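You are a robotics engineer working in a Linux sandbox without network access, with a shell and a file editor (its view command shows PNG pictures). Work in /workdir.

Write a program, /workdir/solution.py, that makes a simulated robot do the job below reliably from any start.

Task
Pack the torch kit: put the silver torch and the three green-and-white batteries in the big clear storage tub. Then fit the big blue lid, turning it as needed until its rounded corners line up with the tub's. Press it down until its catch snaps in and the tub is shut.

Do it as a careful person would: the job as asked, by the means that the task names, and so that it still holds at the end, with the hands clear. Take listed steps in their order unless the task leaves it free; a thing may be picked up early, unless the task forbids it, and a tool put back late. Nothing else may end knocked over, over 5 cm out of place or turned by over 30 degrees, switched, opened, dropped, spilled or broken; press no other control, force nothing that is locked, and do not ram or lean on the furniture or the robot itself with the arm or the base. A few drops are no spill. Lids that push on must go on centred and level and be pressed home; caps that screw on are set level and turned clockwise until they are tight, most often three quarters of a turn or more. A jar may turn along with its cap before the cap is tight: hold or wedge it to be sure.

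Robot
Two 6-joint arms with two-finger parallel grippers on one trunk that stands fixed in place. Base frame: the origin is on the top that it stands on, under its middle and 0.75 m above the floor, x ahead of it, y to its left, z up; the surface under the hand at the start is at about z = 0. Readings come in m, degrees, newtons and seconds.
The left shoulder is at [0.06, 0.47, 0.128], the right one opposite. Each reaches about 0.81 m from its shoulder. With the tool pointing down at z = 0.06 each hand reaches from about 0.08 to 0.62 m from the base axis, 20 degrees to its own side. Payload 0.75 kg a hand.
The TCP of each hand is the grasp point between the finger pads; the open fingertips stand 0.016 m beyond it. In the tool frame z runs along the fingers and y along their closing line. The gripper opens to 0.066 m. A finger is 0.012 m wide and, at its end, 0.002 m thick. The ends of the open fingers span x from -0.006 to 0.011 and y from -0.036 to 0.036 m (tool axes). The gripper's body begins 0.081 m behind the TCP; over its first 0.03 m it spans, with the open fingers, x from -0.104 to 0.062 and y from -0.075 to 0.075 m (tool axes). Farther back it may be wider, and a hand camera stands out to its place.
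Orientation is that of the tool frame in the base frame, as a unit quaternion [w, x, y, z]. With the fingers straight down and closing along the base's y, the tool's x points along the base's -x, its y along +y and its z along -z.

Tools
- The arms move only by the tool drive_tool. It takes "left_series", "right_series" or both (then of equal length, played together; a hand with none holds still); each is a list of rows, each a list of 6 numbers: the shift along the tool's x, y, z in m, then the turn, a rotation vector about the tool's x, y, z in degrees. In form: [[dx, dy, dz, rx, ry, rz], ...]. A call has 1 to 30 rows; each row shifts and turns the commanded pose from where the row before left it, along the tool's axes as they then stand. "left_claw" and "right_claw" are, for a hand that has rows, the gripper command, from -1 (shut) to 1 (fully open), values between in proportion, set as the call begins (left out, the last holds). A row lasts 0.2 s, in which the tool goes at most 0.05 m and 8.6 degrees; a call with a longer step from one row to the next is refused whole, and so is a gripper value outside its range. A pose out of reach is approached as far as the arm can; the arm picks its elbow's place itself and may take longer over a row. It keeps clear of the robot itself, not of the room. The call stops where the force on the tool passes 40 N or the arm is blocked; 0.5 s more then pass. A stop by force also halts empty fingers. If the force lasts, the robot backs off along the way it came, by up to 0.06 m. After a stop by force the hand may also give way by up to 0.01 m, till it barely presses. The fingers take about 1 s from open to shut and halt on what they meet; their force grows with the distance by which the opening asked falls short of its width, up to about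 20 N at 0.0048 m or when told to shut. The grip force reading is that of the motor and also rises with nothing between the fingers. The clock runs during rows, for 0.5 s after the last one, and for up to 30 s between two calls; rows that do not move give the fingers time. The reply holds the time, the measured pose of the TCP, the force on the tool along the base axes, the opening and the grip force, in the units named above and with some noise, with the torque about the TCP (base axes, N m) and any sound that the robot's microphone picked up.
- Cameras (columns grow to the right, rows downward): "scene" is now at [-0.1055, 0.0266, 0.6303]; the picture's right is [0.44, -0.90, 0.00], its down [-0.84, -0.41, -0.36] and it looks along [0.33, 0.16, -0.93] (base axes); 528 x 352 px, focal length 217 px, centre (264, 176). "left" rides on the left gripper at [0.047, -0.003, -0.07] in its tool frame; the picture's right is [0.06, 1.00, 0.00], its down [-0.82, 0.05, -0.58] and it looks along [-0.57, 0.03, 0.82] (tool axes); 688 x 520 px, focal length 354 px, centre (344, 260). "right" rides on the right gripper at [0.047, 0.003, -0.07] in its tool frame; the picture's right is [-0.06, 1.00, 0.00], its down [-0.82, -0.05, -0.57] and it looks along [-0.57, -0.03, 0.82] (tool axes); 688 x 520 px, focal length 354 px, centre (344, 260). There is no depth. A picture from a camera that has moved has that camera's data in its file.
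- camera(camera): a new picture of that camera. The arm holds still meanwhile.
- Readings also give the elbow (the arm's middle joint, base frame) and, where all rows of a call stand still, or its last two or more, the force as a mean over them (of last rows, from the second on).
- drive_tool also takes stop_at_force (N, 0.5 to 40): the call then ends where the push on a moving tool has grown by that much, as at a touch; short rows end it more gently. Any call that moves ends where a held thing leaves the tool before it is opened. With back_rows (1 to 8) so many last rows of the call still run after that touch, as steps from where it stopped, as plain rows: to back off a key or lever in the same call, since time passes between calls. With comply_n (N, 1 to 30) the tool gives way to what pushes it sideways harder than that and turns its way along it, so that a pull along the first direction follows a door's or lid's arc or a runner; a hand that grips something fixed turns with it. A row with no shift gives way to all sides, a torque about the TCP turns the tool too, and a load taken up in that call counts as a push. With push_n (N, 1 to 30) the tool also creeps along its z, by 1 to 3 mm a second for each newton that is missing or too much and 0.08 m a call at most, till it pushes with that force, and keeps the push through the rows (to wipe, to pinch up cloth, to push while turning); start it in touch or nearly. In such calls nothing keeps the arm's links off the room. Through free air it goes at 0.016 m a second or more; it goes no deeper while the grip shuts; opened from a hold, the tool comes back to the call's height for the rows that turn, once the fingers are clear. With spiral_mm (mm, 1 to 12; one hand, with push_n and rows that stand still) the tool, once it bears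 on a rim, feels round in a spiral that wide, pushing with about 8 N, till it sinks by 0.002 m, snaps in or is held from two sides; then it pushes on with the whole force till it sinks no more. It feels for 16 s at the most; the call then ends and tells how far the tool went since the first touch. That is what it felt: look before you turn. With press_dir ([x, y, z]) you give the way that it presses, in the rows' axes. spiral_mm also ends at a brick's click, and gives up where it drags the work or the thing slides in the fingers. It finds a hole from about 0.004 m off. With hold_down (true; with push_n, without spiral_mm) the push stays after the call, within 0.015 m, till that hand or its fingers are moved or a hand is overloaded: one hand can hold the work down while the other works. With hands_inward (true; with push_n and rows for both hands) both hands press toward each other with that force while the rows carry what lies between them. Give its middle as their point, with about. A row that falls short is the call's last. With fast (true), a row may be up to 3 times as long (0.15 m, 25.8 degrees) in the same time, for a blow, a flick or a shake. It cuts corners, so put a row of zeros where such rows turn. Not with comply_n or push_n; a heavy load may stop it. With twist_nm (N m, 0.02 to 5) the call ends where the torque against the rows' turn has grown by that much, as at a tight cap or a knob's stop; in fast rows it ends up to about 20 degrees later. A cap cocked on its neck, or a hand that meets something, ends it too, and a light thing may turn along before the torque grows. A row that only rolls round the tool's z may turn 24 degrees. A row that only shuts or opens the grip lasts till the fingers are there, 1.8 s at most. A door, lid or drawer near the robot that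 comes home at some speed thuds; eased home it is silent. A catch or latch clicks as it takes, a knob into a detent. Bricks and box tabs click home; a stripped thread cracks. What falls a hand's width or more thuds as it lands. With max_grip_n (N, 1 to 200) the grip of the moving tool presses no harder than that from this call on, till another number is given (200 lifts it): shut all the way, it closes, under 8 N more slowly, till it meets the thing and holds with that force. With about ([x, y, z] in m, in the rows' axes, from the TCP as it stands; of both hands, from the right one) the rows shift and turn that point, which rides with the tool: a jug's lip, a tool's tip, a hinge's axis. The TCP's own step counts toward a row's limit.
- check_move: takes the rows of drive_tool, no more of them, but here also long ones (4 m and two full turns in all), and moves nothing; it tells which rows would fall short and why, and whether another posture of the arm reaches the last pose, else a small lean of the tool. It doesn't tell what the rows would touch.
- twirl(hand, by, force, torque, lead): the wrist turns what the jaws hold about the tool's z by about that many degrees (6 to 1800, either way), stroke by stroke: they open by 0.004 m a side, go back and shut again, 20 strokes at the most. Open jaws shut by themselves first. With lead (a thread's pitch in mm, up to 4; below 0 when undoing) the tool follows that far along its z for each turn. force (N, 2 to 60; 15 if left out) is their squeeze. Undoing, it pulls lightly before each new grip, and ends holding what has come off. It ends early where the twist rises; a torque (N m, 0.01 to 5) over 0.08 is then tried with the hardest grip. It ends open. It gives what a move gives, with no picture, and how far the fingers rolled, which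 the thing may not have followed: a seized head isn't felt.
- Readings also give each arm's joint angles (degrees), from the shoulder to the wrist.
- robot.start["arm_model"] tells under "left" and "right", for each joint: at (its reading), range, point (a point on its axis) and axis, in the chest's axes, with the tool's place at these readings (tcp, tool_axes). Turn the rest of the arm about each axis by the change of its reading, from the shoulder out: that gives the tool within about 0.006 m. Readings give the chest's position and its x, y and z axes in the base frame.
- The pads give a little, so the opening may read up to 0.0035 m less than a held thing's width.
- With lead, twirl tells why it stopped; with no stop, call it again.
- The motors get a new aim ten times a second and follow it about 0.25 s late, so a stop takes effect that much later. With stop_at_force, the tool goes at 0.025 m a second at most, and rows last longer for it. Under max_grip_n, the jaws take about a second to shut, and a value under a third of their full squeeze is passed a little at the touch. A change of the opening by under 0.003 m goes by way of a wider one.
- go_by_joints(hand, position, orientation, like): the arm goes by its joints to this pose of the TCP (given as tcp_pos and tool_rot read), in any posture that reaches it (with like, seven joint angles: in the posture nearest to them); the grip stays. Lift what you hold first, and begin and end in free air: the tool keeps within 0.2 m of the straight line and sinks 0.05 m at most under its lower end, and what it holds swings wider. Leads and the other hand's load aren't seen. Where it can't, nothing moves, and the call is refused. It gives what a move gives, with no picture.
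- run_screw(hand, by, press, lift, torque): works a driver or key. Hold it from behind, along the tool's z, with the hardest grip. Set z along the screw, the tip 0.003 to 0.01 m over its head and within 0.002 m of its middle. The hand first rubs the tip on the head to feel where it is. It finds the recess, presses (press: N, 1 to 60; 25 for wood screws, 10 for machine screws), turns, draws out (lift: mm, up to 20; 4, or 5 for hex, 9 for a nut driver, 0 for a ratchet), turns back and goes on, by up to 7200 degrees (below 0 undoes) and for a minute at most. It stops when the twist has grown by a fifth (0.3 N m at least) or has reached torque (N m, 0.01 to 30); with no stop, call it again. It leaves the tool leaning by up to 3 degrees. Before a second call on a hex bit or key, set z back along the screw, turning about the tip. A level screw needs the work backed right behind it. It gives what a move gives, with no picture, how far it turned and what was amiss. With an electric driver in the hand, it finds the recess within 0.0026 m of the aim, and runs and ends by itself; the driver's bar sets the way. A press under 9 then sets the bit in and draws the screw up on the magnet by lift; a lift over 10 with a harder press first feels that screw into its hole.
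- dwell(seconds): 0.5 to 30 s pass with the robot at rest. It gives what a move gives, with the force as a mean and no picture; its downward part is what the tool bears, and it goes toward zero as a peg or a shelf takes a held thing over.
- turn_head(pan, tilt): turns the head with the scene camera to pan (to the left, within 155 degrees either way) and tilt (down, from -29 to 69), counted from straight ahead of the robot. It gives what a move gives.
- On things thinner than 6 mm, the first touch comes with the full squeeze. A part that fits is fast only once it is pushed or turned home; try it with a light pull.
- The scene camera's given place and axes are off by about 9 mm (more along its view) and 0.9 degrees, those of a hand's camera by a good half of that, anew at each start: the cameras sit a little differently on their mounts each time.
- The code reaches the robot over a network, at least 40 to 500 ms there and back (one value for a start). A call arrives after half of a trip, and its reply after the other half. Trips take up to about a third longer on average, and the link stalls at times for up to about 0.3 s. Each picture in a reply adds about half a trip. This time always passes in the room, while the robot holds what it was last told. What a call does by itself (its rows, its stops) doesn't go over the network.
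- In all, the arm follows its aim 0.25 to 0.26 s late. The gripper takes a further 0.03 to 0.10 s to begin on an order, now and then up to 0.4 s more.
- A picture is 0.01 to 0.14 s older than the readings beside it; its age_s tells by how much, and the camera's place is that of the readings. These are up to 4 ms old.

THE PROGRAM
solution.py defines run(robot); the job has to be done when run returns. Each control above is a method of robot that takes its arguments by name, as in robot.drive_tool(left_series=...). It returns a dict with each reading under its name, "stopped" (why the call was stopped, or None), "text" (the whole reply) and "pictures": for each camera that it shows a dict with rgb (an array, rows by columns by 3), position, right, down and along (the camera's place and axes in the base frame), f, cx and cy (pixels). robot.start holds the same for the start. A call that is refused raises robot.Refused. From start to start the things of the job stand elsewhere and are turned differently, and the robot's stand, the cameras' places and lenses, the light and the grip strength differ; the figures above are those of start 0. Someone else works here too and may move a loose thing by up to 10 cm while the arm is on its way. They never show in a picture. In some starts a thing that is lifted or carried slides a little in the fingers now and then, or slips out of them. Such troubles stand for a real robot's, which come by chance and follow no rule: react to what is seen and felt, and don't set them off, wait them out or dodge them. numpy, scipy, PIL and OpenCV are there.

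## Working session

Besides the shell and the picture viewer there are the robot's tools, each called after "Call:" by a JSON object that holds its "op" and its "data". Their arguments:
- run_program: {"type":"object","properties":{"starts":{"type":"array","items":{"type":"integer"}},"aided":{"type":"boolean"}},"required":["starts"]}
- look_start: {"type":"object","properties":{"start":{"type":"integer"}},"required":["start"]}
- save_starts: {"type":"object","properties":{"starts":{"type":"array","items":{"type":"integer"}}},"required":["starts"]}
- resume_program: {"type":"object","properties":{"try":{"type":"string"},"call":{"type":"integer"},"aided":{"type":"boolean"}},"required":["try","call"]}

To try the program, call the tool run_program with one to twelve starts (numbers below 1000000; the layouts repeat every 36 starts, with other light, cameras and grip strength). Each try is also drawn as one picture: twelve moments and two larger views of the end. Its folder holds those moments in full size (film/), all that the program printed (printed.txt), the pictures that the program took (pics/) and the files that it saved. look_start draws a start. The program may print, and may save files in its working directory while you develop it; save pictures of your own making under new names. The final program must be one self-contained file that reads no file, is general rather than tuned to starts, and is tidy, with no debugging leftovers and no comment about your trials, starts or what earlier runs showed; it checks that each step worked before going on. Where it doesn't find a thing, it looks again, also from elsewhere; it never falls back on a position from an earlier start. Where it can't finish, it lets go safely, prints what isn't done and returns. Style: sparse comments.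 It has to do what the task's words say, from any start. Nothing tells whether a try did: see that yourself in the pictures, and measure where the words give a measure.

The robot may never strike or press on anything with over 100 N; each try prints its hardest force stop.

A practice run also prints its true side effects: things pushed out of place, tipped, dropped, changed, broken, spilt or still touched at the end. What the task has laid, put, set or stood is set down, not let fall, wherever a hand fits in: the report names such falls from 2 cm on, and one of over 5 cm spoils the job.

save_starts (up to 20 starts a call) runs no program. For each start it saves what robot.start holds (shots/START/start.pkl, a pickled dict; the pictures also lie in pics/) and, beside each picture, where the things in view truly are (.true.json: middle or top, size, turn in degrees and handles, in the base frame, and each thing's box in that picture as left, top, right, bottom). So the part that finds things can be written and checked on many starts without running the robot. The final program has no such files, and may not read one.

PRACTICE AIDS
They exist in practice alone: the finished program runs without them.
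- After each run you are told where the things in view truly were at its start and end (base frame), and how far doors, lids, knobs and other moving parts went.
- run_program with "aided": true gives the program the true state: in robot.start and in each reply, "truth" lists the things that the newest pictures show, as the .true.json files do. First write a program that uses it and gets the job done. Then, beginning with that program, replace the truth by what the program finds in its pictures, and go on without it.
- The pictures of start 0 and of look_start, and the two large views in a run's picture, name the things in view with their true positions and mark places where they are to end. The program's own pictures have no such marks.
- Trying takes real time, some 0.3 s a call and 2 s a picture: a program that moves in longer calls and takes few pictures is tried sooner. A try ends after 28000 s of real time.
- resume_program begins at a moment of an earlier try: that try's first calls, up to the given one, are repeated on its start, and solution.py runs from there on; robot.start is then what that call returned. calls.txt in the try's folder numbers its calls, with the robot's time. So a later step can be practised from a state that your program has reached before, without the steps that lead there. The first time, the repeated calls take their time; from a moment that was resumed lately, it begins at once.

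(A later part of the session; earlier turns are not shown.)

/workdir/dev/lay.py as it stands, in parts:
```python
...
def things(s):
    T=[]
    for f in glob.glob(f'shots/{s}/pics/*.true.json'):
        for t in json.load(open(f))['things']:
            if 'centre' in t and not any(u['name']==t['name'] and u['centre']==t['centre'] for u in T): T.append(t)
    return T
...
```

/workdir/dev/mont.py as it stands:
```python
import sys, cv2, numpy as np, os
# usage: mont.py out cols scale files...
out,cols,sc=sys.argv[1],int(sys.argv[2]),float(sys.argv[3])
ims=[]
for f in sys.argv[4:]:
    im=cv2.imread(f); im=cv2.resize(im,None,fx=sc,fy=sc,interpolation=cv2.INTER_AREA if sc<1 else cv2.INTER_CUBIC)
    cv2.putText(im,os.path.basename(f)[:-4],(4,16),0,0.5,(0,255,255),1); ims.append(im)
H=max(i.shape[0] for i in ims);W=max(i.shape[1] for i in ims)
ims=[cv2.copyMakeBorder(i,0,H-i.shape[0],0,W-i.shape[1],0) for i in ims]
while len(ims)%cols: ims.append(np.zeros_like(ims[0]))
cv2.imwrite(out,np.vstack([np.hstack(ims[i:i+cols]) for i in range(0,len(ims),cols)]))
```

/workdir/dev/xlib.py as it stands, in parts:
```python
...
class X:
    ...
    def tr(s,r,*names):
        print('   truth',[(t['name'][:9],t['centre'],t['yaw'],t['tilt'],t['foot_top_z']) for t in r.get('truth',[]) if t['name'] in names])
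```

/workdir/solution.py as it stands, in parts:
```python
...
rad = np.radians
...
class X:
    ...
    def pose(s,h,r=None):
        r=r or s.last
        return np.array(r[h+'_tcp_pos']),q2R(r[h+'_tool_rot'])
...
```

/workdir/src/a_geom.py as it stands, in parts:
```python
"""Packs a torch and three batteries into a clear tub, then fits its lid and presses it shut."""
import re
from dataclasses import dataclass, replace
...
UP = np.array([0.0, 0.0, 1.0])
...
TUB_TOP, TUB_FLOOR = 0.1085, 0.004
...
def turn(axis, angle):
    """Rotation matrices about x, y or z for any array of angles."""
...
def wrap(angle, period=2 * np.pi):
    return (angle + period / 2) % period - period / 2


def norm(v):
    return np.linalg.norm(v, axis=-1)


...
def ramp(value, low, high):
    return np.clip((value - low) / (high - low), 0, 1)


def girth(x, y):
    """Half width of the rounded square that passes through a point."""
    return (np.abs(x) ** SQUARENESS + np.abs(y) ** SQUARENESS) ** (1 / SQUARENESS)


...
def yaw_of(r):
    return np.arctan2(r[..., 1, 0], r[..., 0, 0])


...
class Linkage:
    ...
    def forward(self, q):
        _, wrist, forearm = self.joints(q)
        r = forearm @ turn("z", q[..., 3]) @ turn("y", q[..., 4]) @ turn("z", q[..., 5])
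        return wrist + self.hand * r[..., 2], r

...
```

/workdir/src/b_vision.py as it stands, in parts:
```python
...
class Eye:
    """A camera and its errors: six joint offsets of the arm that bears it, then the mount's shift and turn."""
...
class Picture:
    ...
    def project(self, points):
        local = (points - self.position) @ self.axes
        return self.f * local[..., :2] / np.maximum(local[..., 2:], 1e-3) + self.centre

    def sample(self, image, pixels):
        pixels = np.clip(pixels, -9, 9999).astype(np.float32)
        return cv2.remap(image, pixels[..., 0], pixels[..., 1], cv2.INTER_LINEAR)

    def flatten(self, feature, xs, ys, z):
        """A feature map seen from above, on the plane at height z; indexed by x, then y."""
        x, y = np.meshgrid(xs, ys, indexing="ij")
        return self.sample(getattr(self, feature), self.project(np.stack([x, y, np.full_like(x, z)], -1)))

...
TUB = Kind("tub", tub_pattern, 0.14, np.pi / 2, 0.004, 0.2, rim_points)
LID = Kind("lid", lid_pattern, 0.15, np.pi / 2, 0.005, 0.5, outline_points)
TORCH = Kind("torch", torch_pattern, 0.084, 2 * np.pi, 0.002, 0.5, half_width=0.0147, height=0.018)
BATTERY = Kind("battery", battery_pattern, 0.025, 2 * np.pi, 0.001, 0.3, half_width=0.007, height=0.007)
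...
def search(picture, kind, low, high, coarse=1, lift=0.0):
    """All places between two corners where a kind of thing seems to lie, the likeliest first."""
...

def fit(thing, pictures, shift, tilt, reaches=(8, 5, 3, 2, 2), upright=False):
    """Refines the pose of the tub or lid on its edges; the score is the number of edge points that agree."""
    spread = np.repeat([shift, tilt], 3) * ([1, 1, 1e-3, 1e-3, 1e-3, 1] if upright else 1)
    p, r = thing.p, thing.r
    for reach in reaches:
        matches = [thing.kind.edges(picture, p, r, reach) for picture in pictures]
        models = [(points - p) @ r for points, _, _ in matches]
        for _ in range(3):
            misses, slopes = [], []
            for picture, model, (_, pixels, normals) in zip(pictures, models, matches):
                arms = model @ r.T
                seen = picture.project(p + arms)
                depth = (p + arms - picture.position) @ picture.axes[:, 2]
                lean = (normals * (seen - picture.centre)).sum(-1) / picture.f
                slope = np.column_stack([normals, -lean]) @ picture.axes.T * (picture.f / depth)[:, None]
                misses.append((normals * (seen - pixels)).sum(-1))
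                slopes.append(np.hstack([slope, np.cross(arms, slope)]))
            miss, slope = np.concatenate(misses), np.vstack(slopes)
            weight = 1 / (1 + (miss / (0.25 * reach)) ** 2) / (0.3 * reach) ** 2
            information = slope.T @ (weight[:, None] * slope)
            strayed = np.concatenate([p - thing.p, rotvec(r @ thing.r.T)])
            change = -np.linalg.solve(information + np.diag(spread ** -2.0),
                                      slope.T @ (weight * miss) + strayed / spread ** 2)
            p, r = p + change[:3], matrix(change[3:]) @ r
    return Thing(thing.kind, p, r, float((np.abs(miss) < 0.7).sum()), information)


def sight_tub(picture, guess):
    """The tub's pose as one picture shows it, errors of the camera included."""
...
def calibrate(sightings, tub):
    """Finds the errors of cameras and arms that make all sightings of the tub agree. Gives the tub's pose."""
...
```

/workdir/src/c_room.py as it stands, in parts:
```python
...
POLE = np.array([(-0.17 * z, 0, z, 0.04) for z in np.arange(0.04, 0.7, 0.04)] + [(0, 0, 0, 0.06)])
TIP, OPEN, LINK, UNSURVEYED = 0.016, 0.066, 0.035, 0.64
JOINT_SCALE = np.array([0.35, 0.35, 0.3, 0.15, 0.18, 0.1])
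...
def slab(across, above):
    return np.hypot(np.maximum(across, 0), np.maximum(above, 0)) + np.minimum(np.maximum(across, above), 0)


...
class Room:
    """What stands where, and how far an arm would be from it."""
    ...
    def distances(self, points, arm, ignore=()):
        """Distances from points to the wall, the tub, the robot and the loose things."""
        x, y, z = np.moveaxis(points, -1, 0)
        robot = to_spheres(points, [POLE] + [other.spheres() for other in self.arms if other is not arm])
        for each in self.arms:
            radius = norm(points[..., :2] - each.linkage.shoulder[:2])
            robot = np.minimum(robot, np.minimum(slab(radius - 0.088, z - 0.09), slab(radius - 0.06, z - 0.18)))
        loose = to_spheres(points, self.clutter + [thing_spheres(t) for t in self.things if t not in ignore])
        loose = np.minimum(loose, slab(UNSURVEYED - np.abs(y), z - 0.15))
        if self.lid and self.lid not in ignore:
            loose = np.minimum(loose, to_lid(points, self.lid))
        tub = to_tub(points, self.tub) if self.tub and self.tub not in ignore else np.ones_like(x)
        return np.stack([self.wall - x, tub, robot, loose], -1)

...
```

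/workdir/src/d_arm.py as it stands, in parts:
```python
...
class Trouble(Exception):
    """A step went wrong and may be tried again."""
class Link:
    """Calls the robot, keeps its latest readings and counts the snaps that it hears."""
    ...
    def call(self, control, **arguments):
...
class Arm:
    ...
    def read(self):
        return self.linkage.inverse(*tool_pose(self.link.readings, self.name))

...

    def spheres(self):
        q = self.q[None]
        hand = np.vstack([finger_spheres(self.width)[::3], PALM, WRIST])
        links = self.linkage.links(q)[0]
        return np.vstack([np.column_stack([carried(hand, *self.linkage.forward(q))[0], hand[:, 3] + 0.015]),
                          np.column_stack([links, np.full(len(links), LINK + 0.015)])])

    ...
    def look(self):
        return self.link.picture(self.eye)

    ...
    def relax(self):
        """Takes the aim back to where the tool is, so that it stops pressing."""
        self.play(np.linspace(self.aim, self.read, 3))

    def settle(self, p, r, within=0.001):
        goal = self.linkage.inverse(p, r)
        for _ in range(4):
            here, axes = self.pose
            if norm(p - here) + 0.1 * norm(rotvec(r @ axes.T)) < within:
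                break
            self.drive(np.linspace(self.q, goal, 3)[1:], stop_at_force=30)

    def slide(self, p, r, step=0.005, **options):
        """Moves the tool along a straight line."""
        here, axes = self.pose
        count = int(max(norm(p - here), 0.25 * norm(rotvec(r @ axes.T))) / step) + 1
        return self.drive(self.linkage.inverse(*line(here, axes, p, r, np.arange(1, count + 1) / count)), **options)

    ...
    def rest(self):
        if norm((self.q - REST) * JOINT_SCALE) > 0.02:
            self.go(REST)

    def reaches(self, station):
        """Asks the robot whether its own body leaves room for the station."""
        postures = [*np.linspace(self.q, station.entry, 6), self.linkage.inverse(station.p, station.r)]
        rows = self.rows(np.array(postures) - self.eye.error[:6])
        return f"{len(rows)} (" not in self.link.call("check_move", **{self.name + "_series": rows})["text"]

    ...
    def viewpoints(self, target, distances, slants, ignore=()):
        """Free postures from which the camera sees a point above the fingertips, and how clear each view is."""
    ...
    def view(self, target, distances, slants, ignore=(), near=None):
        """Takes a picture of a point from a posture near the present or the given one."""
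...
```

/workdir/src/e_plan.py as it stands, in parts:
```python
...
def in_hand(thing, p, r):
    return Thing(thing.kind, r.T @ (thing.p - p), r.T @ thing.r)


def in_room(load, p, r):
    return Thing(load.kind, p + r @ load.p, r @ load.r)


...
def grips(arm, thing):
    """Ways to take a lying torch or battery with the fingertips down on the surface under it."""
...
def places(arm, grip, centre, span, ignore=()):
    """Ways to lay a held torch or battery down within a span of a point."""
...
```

```bash
sleep 60; cat /tmp/bash_jobs.1000/79358f65e522/stdout | cut -c1-230 | sed -n '1,12p;34,40p'; cat /tmp/bash_jobs.1000/79358f65e522/stderr
```

```text
 0 | l c0.3 lean 0 roll 0  > c1.0 lean 0 roll 0 | l c0.3 lean 7 roll 0  > c1.3 lean13 roll11 | l c0.6 lean13 roll12  > c1.0 lean15 roll13 | l c2.1 lean24 roll12  > c4.1 lean23 roll11 18s
 1 | l c0.4 lean15 roll14  > c0.9 lean 7 roll 0 | NONE (0 grips) | l c0.2 lean14 roll 0  > c0.8 lean14 roll 1 | l c0.3 lean13 roll12  > c0.8 lean11 roll 9 14s
 2 | l c0.2 lean 7 roll 0  > c1.0 lean 7 roll 2 | l c0.3 lean15 roll 6  > c0.6 lean14 roll 2 | l c0.5 lean24 roll12  > c1.5 lean21 roll 4 | l c0.3 lean13 roll12  > c2.8 lean10 roll 7 18s
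 3 | r c0.6 lean 7 roll 0  > c1.0 lean 8 roll 4 | r c0.6 lean18 roll12  > c0.7 lean14 roll 2 | l c0.9 lean15 roll 6  > c4.1 lean40 roll 4 | l c0.2 lean 7 roll 0  > c5.0 lean29 roll28 23s
 4 | l c0.3 lean14 roll 0  > c1.0 lean14 roll 2 | l c0.8 lean22 roll18  > c0.6 lean15 roll 6 | l c0.6 lean 9 roll 6  > c1.5 lean 8 roll 5 | l c3.1 lean27 roll24  > c2.9 lean 9 roll 2 18s
 5 | l c0.2 lean 7 roll 0  > c1.0 lean 7 roll 2 | l c2.6 lean24 roll24  > c1.1 lean 7 roll 0 | l c0.3 lean15 roll 6  > c1.4 lean17 roll10 | l c3.6 lean24 roll24  > c3.4 lean12 roll10 11s
 6 | l c0.4 lean 9 roll 7  > c1.1 lean10 roll 8 | l c0.3 lean 0 roll 0  > c1.8 lean12 roll12 | l c0.2 lean 9 roll 6  > c2.6 lean23 roll22 | l c0.3 lean 7 roll 0  > c4.6 lean23 roll22 22s
 7 | l c0.5 lean25 roll14  > c1.0 lean21 roll 0 | l c0.4 lean18 roll12  > c0.9 lean15 roll 6 | l c0.4 lean18 roll12  > c1.1 lean17 roll11 | l c0.3 lean18 roll12  > c2.4 lean14 roll 2 16s
 8 | l c0.3 lean 0 roll 0  > c1.0 lean 2 roll 2 | l c0.5 lean18 roll12  > c0.8 lean15 roll 7 | l c0.9 lean27 roll18  > c2.1 lean17 roll 9 | l c0.4 lean15 roll 6  > c2.0 lean14 roll 3 18s
 9 | l c0.7 lean15 roll14  > c0.9 lean 7 roll 1 | l c0.4 lean15 roll 6  > c0.7 lean14 roll 0 | l c0.2 lean 7 roll 0  > c1.3 lean 9 roll 6 | l c0.2 lean14 roll 0  > c2.2 lean17 roll10 16s
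10 | l c1.0 lean34 roll21  > c1.3 lean28 roll 5 | l c0.5 lean 9 roll 6  > c3.5 lean22 roll21 | l c0.3 lean 7 roll 0  > c4.0 lean32 roll31 | l c0.7 lean27 roll18  > c4.5 lean34 roll27 15s
11 | l c0.5 lean19 roll14  > c1.0 lean14 roll 1 | l c1.2 lean14 roll 0E > c1.2 lean 4 roll 0 | l c2.1 lean31 roll24  > c1.3 lean22 roll 7 | l c0.2 lean 0 roll 0  > c2.8 lean 6 roll 0 8s
33 | r c0.7 lean15 roll14  > c0.9 lean 7 roll 2 | l c0.4 lean15 roll 6  > c4.2 lean44 roll 0 | r c1.1 lean27 roll 0E > c2.3 lean 5 roll 0 | NONE (262 grips) 19s
34 | r c0.4 lean 0 roll 0  > c1.0 lean 2 roll 2 | r c0.5 lean14 roll 0  > c1.0 lean14 roll 4 | r c0.8 lean22 roll18  > c1.3 lean15 roll 5 | NONE (178 grips) 20s
35 | l c0.3 lean15 roll 7  > c0.9 lean14 roll 1 | l c0.3 lean14 roll 0  > c0.8 lean14 roll 1 | l c2.4 lean22 roll18  > c1.7 lean 9 roll 1 | l c2.9 lean27 roll24  > c3.1 lean10 roll 4 18s
```

```bash
cd /workdir; python - <<'E'
s=open('/workdir/src/c_room.py').read()
s=s.replace("""            robot = np.minimum(robot, np.minimum(slab(radius - 0.088, z - 0.09), slab(radius - 0.06, z - 0.18)))
""","""            for width, bottom, top in BASE:
                robot = np.minimum(robot, slab(radius - width, np.maximum(bottom - z, z - top)))
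""")
s=s.replace("TIP, OPEN,","BASE = ((0.088, -1, 0.09), (0.1, 0.035, 0.09), (0.06, -1, 0.18))\nTIP, OPEN,")
open('/workdir/src/c_room.py','w').write(s)
s=open('/workdir/src/d_arm.py').read()
s=s.replace('''    def spheres(self):
        q = self.q[None]
''','''    def spheres(self, q=None):
        """The arm as an obstacle for the other one."""
        q = (self.q if q is None else q)[None]
''')
open('/workdir/src/d_arm.py','w').write(s)
s=open('/workdir/src/b_vision.py').read()
s=s.replace('''def fit(thing, pictures''','''def agreement(picture, thing):
    """How well the part of a thing that is in view matches where it is believed to lie."""
    u, v = np.mgrid[-0.1:0.1:0.001, -0.04:0.04:0.001]
    scores = []
    for feature, z, weights in thing.kind.pattern(u, v):
        pixels = picture.project(np.stack([u, v, np.full_like(u, z - thing.kind.height)], -1) @ thing.r.T + thing.p)
        seen = ((pixels > 0) & (pixels < picture.rgb.shape[1::-1])).all(-1)
        values = picture.sample(getattr(picture, feature), pixels)
        inside, around = (np.average(values, weights=seen * np.maximum(w, 0) + 1e-12) for w in (weights, -weights))
        scores.append(inside - around)
    return min(scores)


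def fit(thing, pictures''')
s+='''

def sight(guess, pictures, upright=True):
    """The tub or lid near where it was, or wherever it has been moved to from there."""
    kind, starts = guess.kind, [guess]
    for picture in pictures:
        starts += search(picture, kind, guess.p - 0.13, guess.p + 0.13, lift=guess.p[2])[:1]
    fits = [fit(start, pictures, 0.01, rad(3), (12, 8, 5, 3, 2, 2), upright) for start in starts]
    return max(fits, key=lambda thing: thing.score)


def spot(picture, kind, centre, reach):
    """Torches or batteries near a point."""
    found = []
    for rough in search(picture, replace(kind, least_score=0.8 * kind.least_score), centre - reach, centre + reach, 2):
        found += search(picture, kind, rough.p - 8 * kind.step, rough.p + 8 * kind.step)[:1]
    return found


def wall_in(pictures):
    """The wall stands just behind the far edge of the wood."""
    xs, ys = np.arange(0.7, 0.2, -0.002), np.arange(-0.55, 0.55, 0.01)
    wood = ndimage.binary_opening(np.max([p.flatten("wood", xs, ys, 0) for p in pictures], 0) > 0.5, np.ones((5, 2)))
    return np.percentile(xs[wood.argmax(0)][wood.any(0)], 70) + 0.008 if wood.any() else None


def clutter_in(picture, wall):
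    """Spheres around the orange things: a long streak on the table's plane comes from something tall."""
    xs, ys = np.arange(-0.1, 0.7, 0.003), np.arange(-0.9, 0.9, 0.003)
    labels, count = ndimage.label(ndimage.binary_opening(picture.flatten("orange", xs, ys, 0.01) > 0.5))
    clutter = []
    for label in range(1, count + 1):
        i, j = np.nonzero(labels == label)
        points = np.column_stack([xs[i], ys[j]])
        away = norm(points - picture.position[:2])
        foot = points[away < away.min() + 0.05].mean(0)
        if len(points) < 25 or foot[0] > wall or abs(foot[1]) > 0.68:
            continue
        if len(points) > 300:
            clutter.append(np.array([[*foot, z, 0.045 + 0.02 * (z > 0.15)] for z in (0.03, 0.08, 0.13, 0.18)]))
        else:
            along = np.linalg.eigh(np.cov(points.T))[1][:, 1]
            clutter.append(np.array([[*foot + u * along, 0.002, 0.013] for u in np.linspace(-0.03, 0.03, 5)]))
    return clutter
'''
open('/workdir/src/b_vision.py','w').write(s)
E
cat > dev/t_wall.py <<'E'
exec(open('dev/off.py').read().split("if __name__")[0])
for s in STARTS+[36,37,73,84,109,1009]:
    S=pickle.load(open(f'shots/{s}/start.pkl','rb')); T=things(s)
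    eye=Eye('scene',S); pic=Picture(eye,S['pictures']['scene'])
    c=search(pic,TUB,[0.05,-0.5],[0.4,0.5]); tub=calibrate([(pic,sight_tub(pic,c[0]))],c[0])
    tt=[t for t in T if 'storage' in t['name']][0]; off=tub.p[:2]-tt['centre'][:2]
    w=wall_in([pic]); out='%4d wall %.3f'%(s,w-off[0])
    for c in clutter_in(pic,w):
        tall=len(c)==4; tr=[t for t in T if t['name']==('surface spray bottle' if tall else 'eraser')]
        out+=' | %s'%('S' if tall else 'E')+(str(((c[:,:2].mean(0)-off-tr[0]['centre'][:2])*1e3).round()) if tr else ' ?? %s'%c[0])
        if not tall and tr: out+=' %d'%np.degrees(wrap(np.arctan2(*(c[-1]-c[0])[1::-1])-rad(tr[0]['yaw']),np.pi))
    print(out,'  true:',[t['name'][:3] for t in T if t['name'] in('eraser','surface spray bottle')])
E
python dev/t_wall.py
```

```text
   0 wall 0.415 | E[-8. 16.] -28 | S[-23.   3.]   true: ['sur', 'era']
   1 wall 0.410 | E[-0. 15.] -48 | S ?? [0.329 0.623 0.03  0.045]   true: ['era']
   2 wall 0.408 | S[-11.  12.] | E[-2. 14.] -53   true: ['era', 'sur']
   3 wall 0.412 | S ?? [0.324 0.562 0.03  0.045] | E[ 2. 13.] -46   true: ['era']
   4 wall 0.411 | E[ 3. 15.] -24 | S[-3.  4.]   true: ['sur', 'era']
   5 wall 0.365 | S[ 5. -0.] | E[ 5. 17.] -37   true: ['sur', 'era']
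   6 wall 0.409 | S[-10.   4.] | E[-1. 16.] -19   true: ['era', 'sur']
   7 wall 0.409 | S ?? [0.318 0.607 0.03  0.045] | E ?? [0.357 0.545 0.002 0.013]   true: []
   8 wall 0.359 | S[ 0. -2.] | E[ 1. 16.] -31   true: ['sur', 'era']
   9 wall 0.409 | E[-4. 14.] -10 | S[-15.  10.]   true: ['era', 'sur']
  10 wall 0.407 | S ?? [0.334 0.574 0.03  0.045] | E[-7. 15.] -30   true: ['era']
  11 wall 0.411 | S ?? [0.336 0.57  0.03  0.045] | E[ 3. 17.] 61   true: ['era']
  48 wall 0.358 | S[  4. -26.]   true: ['sur', 'era']
  13 wall 0.410 | E[-3. 19.] -21 | S[-12.   1.]   true: ['sur', 'era']
  14 wall 0.413 | S ?? [0.335 0.595 0.03  0.045] | E[ 1. 12.] -35   true: ['era']
  15 wall 0.412 | E[ 3. 14.] -55 | S[-4. 11.]   true: ['era', 'sur']
  16 wall 0.405 | S[-17.  14.] | E[-4. 17.] -18   true: ['era', 'sur']
  17 wall 0.405 | S[-12.  14.] | E[-5. 15.] -69   true: ['sur', 'era']
  18 wall 0.407 | S[-6. -4.] | E[-4. 15.] -42   true: ['era', 'sur']
  19 wall 0.409 | S ?? [0.328 0.579 0.03  0.045] | E[ 0. 17.] -34   true: ['era']
  20 wall 0.409 | S[-0. -2.] | E[-0. 14.] -20   true: ['era', 'sur']
  21 wall 0.415 | S[-2.  3.] | E[ 4. 13.] -37   true: ['era', 'sur']
  22 wall 0.411 | S[-9.  6.] | E[ 1. 17.] -15   true: ['era', 'sur']
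  23 wall 0.412 | S[ 0. -2.] | E[ 2. 15.] -43   true: ['era', 'sur']
  24 wall 0.406 | S ?? [0.313 0.52  0.03  0.045] | E ?? [0.362 0.442 0.002 0.013]   true: []
  25 wall 0.407 | S ?? [0.328 0.572 0.03  0.045] | E ?? [0.324 0.464 0.002 0.013]   true: []
  26 wall 0.409 | E[-6. 17.] -35 | S[-18.  14.]   true: ['era', 'sur']
  27 wall 0.408 | S ?? [0.315 0.525 0.03  0.045] | E[ 0. 16.] -51   true: ['era']
  28 wall 0.404 | S[-14.   1.] | E[-6. 17.] -32   true: ['era', 'sur']
  29 wall 0.409 | S ?? [0.342 0.561 0.03  0.045] | E[-1. 16.] -33   true: ['era']
  30 wall 0.408 | E[-2. 13.] -6 | S[-11.   0.]   true: ['era', 'sur']
  31 wall 0.407 | S[-7.  3.] | E[ 1. 16.] -62   true: ['era', 'sur']
  32 wall 0.409 | S ?? [0.325 0.564 0.03  0.045] | E[-0. 14.] -35   true: ['era']
  33 wall 0.409 | E[-20. 273.] 0 | E[-0. 12.] -41   true: ['era']
  34 wall 0.410 | S[-8. 18.] | E[ 1. 15.] -81   true: ['sur', 'era']
  35 wall 0.360 | E[ 1. 17.] -4 | S[ 2. -1.]   true: ['sur', 'era']
  36 wall 0.410 | E ?? [0.221 0.375 0.002 0.013] | E ?? [0.312 0.532 0.002 0.013]   true: []
  37 wall 0.410 | E[-8. 17.] -35 | S ?? [0.314 0.629 0.03  0.045]   true: ['era']
  73 wall 0.409 | E[-3. 16.] 10 | S ?? [0.324 0.603 0.03  0.045]   true: ['era']
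  84 wall 0.359 | S[ 2. -5.] | E[ 4. 15.] -63   true: ['sur', 'era']
 109 wall 0.409 | E[-1. 14.] -32 | S ?? [0.34  0.604 0.03  0.045]   true: ['era']
1009 wall 0.410 | E[-3. 17.] -48 | S ?? [0.315 0.633 0.03  0.045] | E[112. 160.] -65   true: ['era']
```

```bash
cd /workdir; python - <<'E'
s=open('/workdir/src/b_vision.py').read()
s=s.replace('"""The wall stands just behind the far edge of the wood."""','"""The wall stands a little behind the far edge of the wood."""').replace("70) + 0.008 if","70) + 0.027 if")
i=s.index("def clutter_in")
s=s[:i]+'''def clutter_in(picture, wall):
    """Spheres around things that are partly orange. A long streak on the table's plane is something tall."""
    xs, ys = np.arange(-0.1, 0.7, 0.003), np.arange(-0.9, 0.9, 0.003)
    cells = np.stack(np.meshgrid(xs, ys, indexing="ij"), -1)
    orange, white = (picture.flatten(feature, xs, ys, 0.01) > 0.5 for feature in ("orange", "white"))
    labels, count = ndimage.label(ndimage.binary_opening(orange))
    clutter = []
    for blob in (labels == label for label in range(1, count + 1)):
        away = norm(cells[blob] - picture.position[:2])
        foot = cells[blob][away < away.min() + 0.05].mean(0)
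        if blob.sum() < 25 or foot[0] > wall or abs(foot[1]) > 0.68:
            continue
        if blob.sum() > 300:
            clutter.append(np.array([[*foot, z, 0.045 + 0.02 * (z > 0.15)] for z in (0.03, 0.08, 0.13, 0.18)]))
        else:
            joined = ndimage.binary_dilation(blob | white, iterations=2) & (norm(cells - foot) < 0.05)
            blob = ndimage.binary_propagation(blob, mask=joined) & (blob | white)
            clutter.append(np.array([[*cell, 0.004, 0.009] for cell in cells[::3, ::3][blob[::3, ::3]]] or [[*foot, 0, 0.01]]))
    return clutter
'''
open('/workdir/src/b_vision.py','w').write(s)
E
cat > src/f_job.py <<'E'


# ---------------------------------------------------------------- the job

KIT = (TORCH, BATTERY, BATTERY, BATTERY)
TABLE = np.array([-0.08, -0.62, 0.0]), np.array([0.42, 0.62, 0.0])


class Job:
    def __init__(self, robot):
        self.link, self.room, self.rng = Link(robot), Room(), np.random.default_rng(1)
        self.arms = self.room.arms = [Arm(name, self.link, self.room, self.rng) for name in ("left", "right")]
        self.head, self.facing = Eye("scene", robot.start), None
        self.packed, self.mistaken, self.sightings = [], [], []
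        self.setbacks = Counter()
        self.closed = False

    # ---- looking around

    def overview(self, y):
        pan = round(np.degrees(np.arctan2(y, 0.55)) / 5) * 5
        if pan != self.facing:
            self.link.call("turn_head", pan=float(pan), tilt=62.0)
            self.facing = pan
        return self.link.picture(self.head)

    def use(self, arm):
        for other in self.arms:
            if other is not arm:
                other.rest()
        return arm

    def nearest(self, point):
        return self.use(min(self.arms, key=lambda arm: norm(arm.linkage.shoulder - point)))

    def tour(self):
        """Pictures of the table with the middle and reach of what each covers: by the head, then by the hands."""
        self.use(None)
        for y in (0.3, -0.25, 0.0):
            yield self.overview(y), np.array([0.17, y, 0]), np.array([0.25, 0.36, 0])
        for y in (0.3, 0.45, 0.15, 0.58, 0.0, -0.2, -0.4):
            for x in (0.3, 0.14, 0.0):
                target = np.array([min(x, self.room.wall - 0.1), y, 0])
                try:
                    yield self.nearest(target).view(target, (0.25, 0.36), (0, 40)), target, 0.16
                except Trouble as trouble:
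                    print("View skipped:", trouble)

    def find(self, kind):
        """The tub or the lid, anywhere on the table."""
        for picture, middle, reach in self.tour():
            for rough in search(picture, kind, middle - reach, middle + reach)[:1]:
                thing = fit(rough, [picture], 0.02, rad(5), upright=True)
                if thing.score > 60:
                    return thing
        raise Trouble(f"the {kind.name} was not found")

    def survey(self):
        room = self.room
        room.wall = max((arm.spheres() @ [1, 0, 0, 1]).max() for arm in self.arms)
        room.level = 0.23
        self.use(None)
        room.tub = self.find(TUB)
        self.map_table()
        room.level = 0.0

    def map_table(self):
        pictures = [self.overview(y) for y in (-0.25, 0.3)]
        self.room.wall = wall_in(pictures) or self.room.wall
        self.room.clutter = [spheres for picture in pictures for spheres in clutter_in(picture, self.room.wall)]

    def calibrate(self):
        """Views the tub from many postures of each arm, to learn where hands and cameras truly are."""
        room, self.sightings = self.room, []
        self.learn(self.overview(room.tub.p[1]))
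        for arm in self.arms:
            self.use(arm)
            postures, wanted = [], len(self.sightings) + 7
            while len(self.sightings) < wanted:
                q, clear = arm.viewpoints(room.tub.p + 0.05 * UP, (0.27, 0.42), (0, 55), [room.tub])
                if len(postures) > 14 or not len(q):
                    raise Trouble(f"the {arm.name} camera did not make out the tub")
                novelty = cdist(q, postures).min(1).clip(0, 1.6) if postures else 0
                postures.append(q[np.argmax(novelty - 1.5 * norm((q - arm.q) * JOINT_SCALE) + ramp(clear, 0, 0.06))])
                arm.go(postures[-1])
                self.learn(arm.look())
        self.use(None)
        before, room.tub = room.tub, sight(room.tub, [self.overview(room.tub.p[1])])
        if norm(room.tub.p - before.p) > 0.006:
            raise Trouble("the tub was moved while it served as a target")
        room.tub = before
        for arm in self.arms:
            arm.margin = 0.02
        self.map_table()

    def learn(self, picture):
        seen = sight_tub(picture, self.room.tub)
        if seen:
            self.sightings.append((picture, seen))
            self.room.tub = calibrate(self.sightings, self.room.tub)

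    def check_tub(self, pictures):
        """Brings the tub and its contents up to date. Tells how far it had moved."""
        old, new = self.room.tub, sight(self.room.tub, pictures)
        if new.score < 70:
            raise Trouble("the tub is not where it was")
        return self.move_tub(new)

    def move_tub(self, new):
        old, self.room.tub = self.room.tub, new
        twist = wrap(yaw_of(new.r) - yaw_of(old.r), TUB.period)
        new.r = turn("z", twist) @ old.r
        for thing in self.packed:
            moved = in_room(in_hand(thing, old.p, old.r), new.p, new.r)
            thing.p, thing.r = moved.p, moved.r
        return norm(new.p - old.p) + 0.05 * abs(twist)

    # ---- packing

    def missing(self):
        return list((Counter(KIT) - Counter(thing.kind for thing in self.packed)).elements())

    def loose(self, kind):
        return [thing for thing in self.room.things if thing.kind is kind and thing not in self.packed]

    def in_tub(self, thing, half=0.1):
        return girth(*((thing.p - self.room.tub.p) @ self.room.tub.r)[:2]) < half

    def note(self, picture, middle, reach):
        """Adds the torches and batteries that a picture shows on the table to those already known."""
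        for kind in (TORCH, BATTERY):
            for thing in spot(picture, kind, middle, reach):
                known = self.room.things + [t for t, eye in self.mistaken if t.kind is kind and eye is picture.eye]
                if (all(norm(thing.p - other.p) > 0.02 + 0.04 * (TORCH is kind is other.kind) for other in known)
                        and thing.p[0] < self.room.wall - 0.025 and not self.in_tub(thing, 0.11)):
                    thing.finder = picture.eye
                    self.room.things.append(thing)

    def find_kit(self):
        for picture, middle, reach in self.tour():
            self.note(picture, middle, reach)
            if all(len(self.loose(kind)) >= count for kind, count in Counter(self.missing()).items()):
                return

    def examine(self, thing, picture, reach):
        """Updates a thing from a close picture, or forgets it. Tells how far it lies from where it was."""
        others = [other for other in self.room.things if other is not thing and other.kind is thing.kind]
        found = [seen for seen in spot(picture, thing.kind, thing.p, reach)
                 if all(norm(seen.p - other.p) > min(0.02, norm(seen.p - thing.p)) for other in others)]
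        if not found:
            self.room.things.remove(thing)
            raise Trouble(f"no {thing.kind.name} where one was expected")
        seen = max(found, key=lambda seen: seen.score - 3 * norm(seen.p - thing.p))
        shift = norm(seen.p - thing.p) + 0.02 * abs(wrap(yaw_of(seen.r) - yaw_of(thing.r), np.pi))
        thing.p, thing.r, thing.score = seen.p, seen.r, seen.score
        return shift

    def destinations(self, grip, thing):
        """Places in the tub, and dearer ones on the table beside it from which the other arm can go on."""
        arm, tub = grip.station.arm, self.room.tub
        found = places(arm, grip, tub.p + TUB_FLOOR * UP, 0.014 if thing.kind is TORCH else 0.066, [thing])
        beside = np.array([0.18, tub.p[1] + 0.2 * np.sign(arm.linkage.shoulder[1]), 0])
        if (not found or found[0].cost > 4) and norm(beside - tub.p) < norm(thing.p - tub.p) - 0.04 \
                and norm(arm.linkage.shoulder - tub.p) > 0.6:
            found += [replace(place, cost=place.cost + 4) for place in places(arm, grip, beside, 0.05, [thing])]
        return sorted(found, key=lambda place: place.cost)

    def choose_grip(self, thing):
        options = sorted((grip for arm in self.arms for grip in grips(arm, thing)), key=lambda g: g.station.cost)
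        best, least, onward = None, np.inf, {}
        for grip in options:
            station, arm = grip.station, grip.station.arm
            key = arm, grip.width, *np.round(grip.load.r[:, 0], 1)
            if station.cost + min(onward.values(), default=0) > least - 0.3 and len(onward) > 3:
                break
            if norm((station.p - arm.linkage.shoulder)[:2]) < 0.15:
                if abs(arm.width - grip.opening) > 0.004:
                    arm.grip(grip.opening)
                if not arm.reaches(station):
                    continue
            if key not in onward:
                onward[key] = min((place.cost for place in self.destinations(grip, thing)), default=np.inf)
            if station.cost + onward[key] < least:
                best, least = grip, station.cost + onward[key]
        if best is None:
            raise Trouble(f"no way to take the {thing.kind.name}")
        return best

    def take(self, grip, p, r):
        """Goes down to a pose until the fingertips touch, narrows the jaws, touches again and shuts them."""
        arm = grip.station.arm
        above = arm.linkage.forward(grip.station.entry)[0] - grip.station.p
        above /= above[2]
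        blocked = arm.slide(p + 0.008 * above, r, stop_at_force=24)
        if not blocked:
            arm.settle(p + 0.006 * above, r, 0.002)
        for opening in (min(grip.width + 0.007, OPEN), 0.0):
            arm.slide(p - 0.002 * above, r, 0.002, stop_at_force=13)
            arm.relax()
            if arm.pose[0][2] > p[2] + 0.008:
                raise Trouble("the fingers came down on something")
            arm.grip(opening)
        if not -0.005 < arm.width - grip.width < 0.004:
            raise Trouble(f"the fingers missed the {grip.load.kind.name}")
        arm.load = grip.load
        return above

    def stow(self, thing):
        room = self.room
        distances = (0.28, 0.36) if thing.kind is TORCH else (0.17, 0.28)
        arm = self.nearest(thing.p)
        arm.grip(OPEN, 1)
        self.examine(thing, arm.view(thing.p, distances, (0, 40), [thing]), 0.12)
        grip = self.choose_grip(thing)
        arm = self.use(grip.station.arm)
        arm.grip(grip.opening, 3)
        arm.go(grip.station.entry)
        picture, planned = arm.look(), replace(thing)
        if thing.kind is TORCH:
            if agreement(picture, thing) < 0.3:
                raise Trouble("the torch has moved")
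        elif self.examine(thing, picture, 0.03) > 0.008:
            raise Trouble("the battery has moved")
        twist = turn("z", wrap(yaw_of(thing.r) - yaw_of(planned.r), np.pi))
        p, r = thing.p + twist @ (grip.station.p - planned.p), twist @ grip.station.r
        above = self.take(grip, p, r)
        room.things.remove(thing)
        arm.slide(p + 0.05 * above, r, 0.008)
        self.lay(grip, thing)

    def lay(self, grip, thing):
        arm = grip.station.arm
        for _ in range(4):
            options = self.destinations(grip, thing)
            if not options:
                raise Trouble(f"no place for the {thing.kind.name}")
            place = options[0]
            arm.go(place.entry)
            if self.check_tub([arm.look(), self.overview(self.room.tub.p[1])]) < 0.005:
                break
        else:
            raise Trouble("the tub does not stay in place")
        if arm.slide(place.p + 0.008 * UP, place.r, stop_at_force=22) and arm.pose[0][2] > place.p[2] + 0.03:
            arm.slide(place.p + 0.135 * UP, place.r)
            raise Trouble("something is in the way in the tub")
        self.set_down(arm, place.p - 0.002 * UP, grip.width + 0.01, thing)
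        arm.slide(place.p + 0.135 * UP, place.r, 0.01)

    def set_down(self, arm, p, opening, thing):
        arm.slide(p, arm.pose[1], 0.002, stop_at_force=13)
        arm.relax()
        if arm.width < 0.006:
            raise Trouble(f"the {thing.kind.name} has left the fingers")
        laid = in_room(arm.load, *arm.pose)
        arm.grip(min(opening, OPEN), 4)
        arm.load = None
        thing.p, thing.r = np.array([*laid.p[:2], thing.kind.height]), turn("z", yaw_of(laid.r))
        self.room.things.append(thing)
        if self.in_tub(thing):
            self.packed.append(thing)

    def pack(self):
        for _ in range(24):
            if not self.missing():
                return
            candidates = [thing for kind in dict.fromkeys(self.missing()) for thing in self.loose(kind)]
            if not candidates:
                self.find_kit()
                continue
            thing = min(candidates, key=lambda t: (self.setbacks[t], t.kind is not TORCH, -t.score))
            try:
                self.stow(thing)
            except Trouble as trouble:
                print("Trying again:", trouble)
                self.setbacks[thing] += 1
                self.recover()
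        raise Trouble("the packing took too many tries")

    def recover(self):
        for arm in self.arms:
            if arm.width < 0.006:
                arm.load = None
            p, r = arm.pose
            if p[2] < 0.06 and not arm.load:
                arm.grip(min(arm.width + 0.015, OPEN), 4)
                arm.slide(p - 0.06 * r[:, 2], r)


def run(robot):
    job = Job(robot)
    try:
        job.survey()
        job.calibrate()
        job.room.lid = job.find(LID)
        job.find_kit()
        job.pack()
        job.use(None)
    except Trouble as trouble:
        print("Not done:", trouble)
E
sed -i 's/^import re$/import re\nfrom collections import Counter/' src/a_geom.py
cat > dev/dbg.py <<'E'


# ---- diagnostics (development only)
import pickle as _pk, time as _tm, functools as _ft
np.set_printoptions(precision=1, suppress=True, linewidth=220)
_G={'truth':{},'t0':_tm.time(),'pics':[],'moved':{}}
def _tr(name): return [t for t in _G.get('last',[]) if t['name']==name and (name!='battery' or t['centre'][1]>-0.5)]
_NM={'torch':'torch','battery':'battery','tub':'clear storage tub','lid':'blue tub lid'}
def _err(th):
    c=_tr(_NM[th.kind.name])
    if not c: return 'no truth'
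    t=min(c,key=lambda t:norm(np.array(t['centre'][:2])-th.p[:2]))
    dz=t['centre'][2]-{'tub':.054,'lid':.007,'torch':.004,'battery':0}[th.kind.name]
    return '%s at %s err %s yaw %.1f sc %.2f'%(th.kind.name,(th.p*1e3).round(),(th.p-[*t['centre'][:2],dz])*1e3,np.degrees(wrap(yaw_of(th.r)-rad(t['yaw']),min(th.kind.period,np.pi))),th.score)
def _say(*a): print('[%5.1f %4d #%d]'%(_G['link'].readings['time_s'],_tm.time()-_G['t0'],_G.get('n',0)),*a)
_call=Link.call
def _c(self,control,**kw):
    _G['link']=self; _G['n']=_G.get('n',0)+1
    r=_call(self,control,**kw)
    if r.get('truth'): _G['last']=r['truth']
    if 'heard' in r['text']: _say([l for l in r['text'].split('\n') if 'heard' in l])
    if r.get('stopped') and ('as much' not in r['stopped'] or _G.get('verbose')): _say('STOP',r['stopped'][:90])
    if control=='camera': _G['pics'].append(dict(n=_G['n'],cam=kw['camera'],data=r['pictures'][kw['camera']],truth=r.get('truth'),errors={e.name:e.error.copy() for e in [_G['job'].head]+[a.eye for a in _G['job'].arms]}))
    return r
Link.call=_c
def _wrap(cls,name,after=None,before=None):
    f=getattr(cls,name)
    def g(self,*a,**k):
        if before: before(self,*a,**k)
        r=f(self,*a,**k)
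        if after: after(self,r,*a,**k)
        return r
    setattr(cls,name,g)
def _desc(st): r=st.r; return '%s c%.1f lean %d roll %d'%(st.arm.name,st.cost,np.degrees(np.arccos(-r[2,2])),np.degrees(np.arcsin(abs(r[2,1]))))
_wrap(Job,'__init__',lambda s,r,*a:_G.update(job=s))
_wrap(Job,'survey',lambda s,r:_say('survey',_err(s.room.tub),'wall %.3f'%s.room.wall,[(len(c),(c[:,:2].mean(0)*1e3).round()) for c in s.room.clutter]))
_wrap(Job,'calibrate',lambda s,r:_say('calibrated',_err(s.room.tub),'wall %.3f'%s.room.wall,'resid',np.array([norm(t.p-s.room.tub.p)*1e3 for _,t in s.sightings]),[(np.degrees(a.eye.error[:6]),a.eye.error[6:9]*1e3) for a in s.arms]))
_wrap(Job,'find',lambda s,r,k:_say('find',_err(r)))
_wrap(Job,'find_kit',lambda s,r:_say('kit',[_err(t) for t in s.room.things if t not in s.packed]))
_wrap(Job,'examine',lambda s,r,t,*a:_say(' examine shift %.1f'%(r*1e3),_err(t)))
_wrap(Job,'choose_grip',lambda s,r,t:_say(' grip',_desc(r.station),'w',r.width,'load',r.load.p*1e3))
_wrap(Job,'take',lambda s,r,g,p,R:_say(' took w %.4f'%g.station.arm.width,'pos-plan',(g.station.arm.pose[0]-p)*1e3,'F',g.station.arm.link.readings[g.station.arm.name+'_ft_force']))
_wrap(Job,'check_tub',lambda s,r,p:_say(' tub moved %.1f'%(r*1e3),_err(s.room.tub)))
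_wrap(Job,'set_down',lambda s,r,arm,p,o,t:_say(' laid',_err(t),'pos-plan',(arm.pose[0]-p)*1e3,'lean %d'%np.degrees(np.arccos(-arm.pose[1][2,2]))))
_wrap(Job,'recover',None,lambda s:_say('recover'))
_ag=agreement
def agreement(p,t):
    r=_ag(p,t); _say(' agreement %.2f'%r); return r
if 'HOOKS' in globals(): HOOKS()
_run=run
def run(robot):
    try: _run(robot)
    finally:
        _say('end')
        if _G.get('save',True): _pk.dump(dict(pics=_G['pics'],start=robot.start),open('dbg.pkl','wb'))
E
cat > mk.sh <<'E'
#!/bin/bash
cd /workdir; cat src/*.py > solution.py
if [ "$1" != final ]; then cat dev/dbg.py >> solution.py; fi
python -c "import solution" && wc -l solution.py
E
chmod +x mk.sh; ./mk.sh
```

```text
1281 solution.py
```

Call:
{"op": "run_program", "data": {"starts": [2], "aided": true}}

```text
start 2: the program ran to its end; ended at 123 s after 44 calls; force stops 0; side effects: none; picture: runs/017_start2/film.png
truly, at the start (base frame, m): torch middle [0.25, 0.295, 0.022], turned -103.0 degrees; clear storage tub middle [0.29, 0.069, 0.054], turned -90.0 degrees; battery middle [0.167, 0.317, 0.007], turned -136.0 degrees; battery middle [0.37, 0.333, 0.007], turned -126.0 degrees; battery middle [0.196, 0.455, 0.007], turned -127.0 degrees; surface spray bottle trigger middle [0.294, 0.57, 0.18], turned to -0.0 degrees (shut 0.0, open 20.0); eraser middle [0.34, 0.449, 0.006], turned -90.0 degrees; surface spray bottle middle [0.325, 0.57, 0.112], turned 0.0 degrees; pink battery box lid middle [0.37, -0.609, 0.028], turned to -0.0 degrees (shut 0.0, open 110.0); battery middle [0.345, -0.588, 0.011], turned -90.0 degrees; battery middle [0.396, -0.598, 0.011], turned -89.0 degrees; pink battery box middle [0.37, -0.609, 0.011], turned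 -90.0 degrees; battery middle [0.369, -0.635, 0.011], turned -93.0 degrees; blue tub lid middle [0.29, -0.221, 0.007], turned -90.0 degrees
truly, at the end (base frame, m): torch middle [0.25, 0.295, 0.022], turned -103.0 degrees; clear storage tub middle [0.29, 0.069, 0.054], turned -90.0 degrees; battery middle [0.167, 0.317, 0.007], turned -136.0 degrees; battery middle [0.37, 0.333, 0.007], turned -126.0 degrees; battery middle [0.196, 0.455, 0.007], turned -127.0 degrees; battery middle [0.345, -0.588, 0.011], turned -90.0 degrees; pink battery box lid middle [0.37, -0.609, 0.028], turned to -0.0 degrees (shut 0.0, open 110.0); pink battery box middle [0.37, -0.609, 0.011], turned -90.0 degrees; battery middle [0.369, -0.635, 0.011], turned -93.0 degrees; battery middle [0.396, -0.598, 0.011], turned -89.0 degrees; blue tub lid middle [0.29, -0.221, 0.007], turned -90.0 degrees
truly, parts that move: surface spray bottle trigger turns from 0 (shut) to 20 (open) degrees: -0 at the start, -0 to -0 on the way, -0 at the end; pink battery box lid turns from 0 (shut) to 110 (open) degrees: -0 at the start, -0 to -0 on the way, -0 at the end
[  6.9    6 #4] find tub at [288.  68.  -0.] err [-1.7 -0.7 -0. ] yaw 0.8 sc 147.00
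[ 12.1   11 #8] survey tub at [288.  68.  -0.] err [-1.7 -0.7 -0. ] yaw 0.8 sc 147.00 wall 0.425 [(4, array([311., 552.])), (11, array([335., 438.])), (4, array([315., 560.])), (12, array([339., 437.]))]
Not done: the left camera did not make out the tub
[122.1  113 #44] end
```

```bash
cd /workdir; ls runs/017_start2 runs/017_start2/pics | head -70 | tr '\n' ' '; cut -c1-150 runs/017_start2/calls.txt | head -50; python dev/mont.py dev/m.png 4 0.6 $(ls runs/017_start2/pics/*left.png | head -16)
```

```text
runs/017_start2: calls.txt dbg.pkl film film.png pics printed.txt solution.py  runs/017_start2/pics: 000_left.json 000_left.png 000_right.json 000_right.png 000_scene.json 000_scene.png 005_scene.json 005_scene.png 007_scene.json 007_scene.png 009_scene.json 009_scene.png 011_scene.json 011_scene.png 013_left.json 013_left.png 017_left.json 017_left.png 019_left.json 019_left.png 023_left.json 023_left.png 026_left.json 026_left.png 029_left.json 029_left.png 031_left.json 031_left.png 034_left.json 034_left.png 037_left.json 037_left.png 042_left.json 042_left.png 044_left.json 044_left.png 047_left.json 047_left.png 053_left.json 053_left.png 056_left.json 056_left.png 058_left.json 058_left.png 1 2.9 s drive_tool
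2 5.4 s drive_tool
3 6.9 s turn_head
4 7.3 s camera
5 9.6 s turn_head
6 10.0 s camera
7 12.1 s turn_head
8 12.5 s camera
9 14.5 s turn_head
10 14.8 s camera
11 19.5 s drive_tool
12 19.8 s camera
13 27.9 s drive_tool
14 28.2 s camera
15 32.6 s drive_tool
16 32.9 s camera
17 40.4 s drive_tool
18 41.4 s drive_tool
19 41.9 s camera
20 49.2 s drive_tool
21 49.5 s camera
22 55.5 s drive_tool
23 55.9 s camera
24 60.0 s drive_tool
25 60.4 s camera
26 64.8 s drive_tool
27 65.1 s camera
28 71.7 s drive_tool
29 72.0 s camera
30 79.5 s drive_tool
31 86.2 s drive_tool
32 86.5 s camera
33 90.1 s drive_tool
34 90.4 s camera
35 94.3 s drive_tool
36 94.7 s camera
37 102.0 s drive_tool
38 109.0 s drive_tool
39 110.2 s drive_tool
40 110.6 s camera
41 116.4 s drive_tool
42 116.7 s camera
43 122.1 s drive_tool
44 122.5 s camera
```

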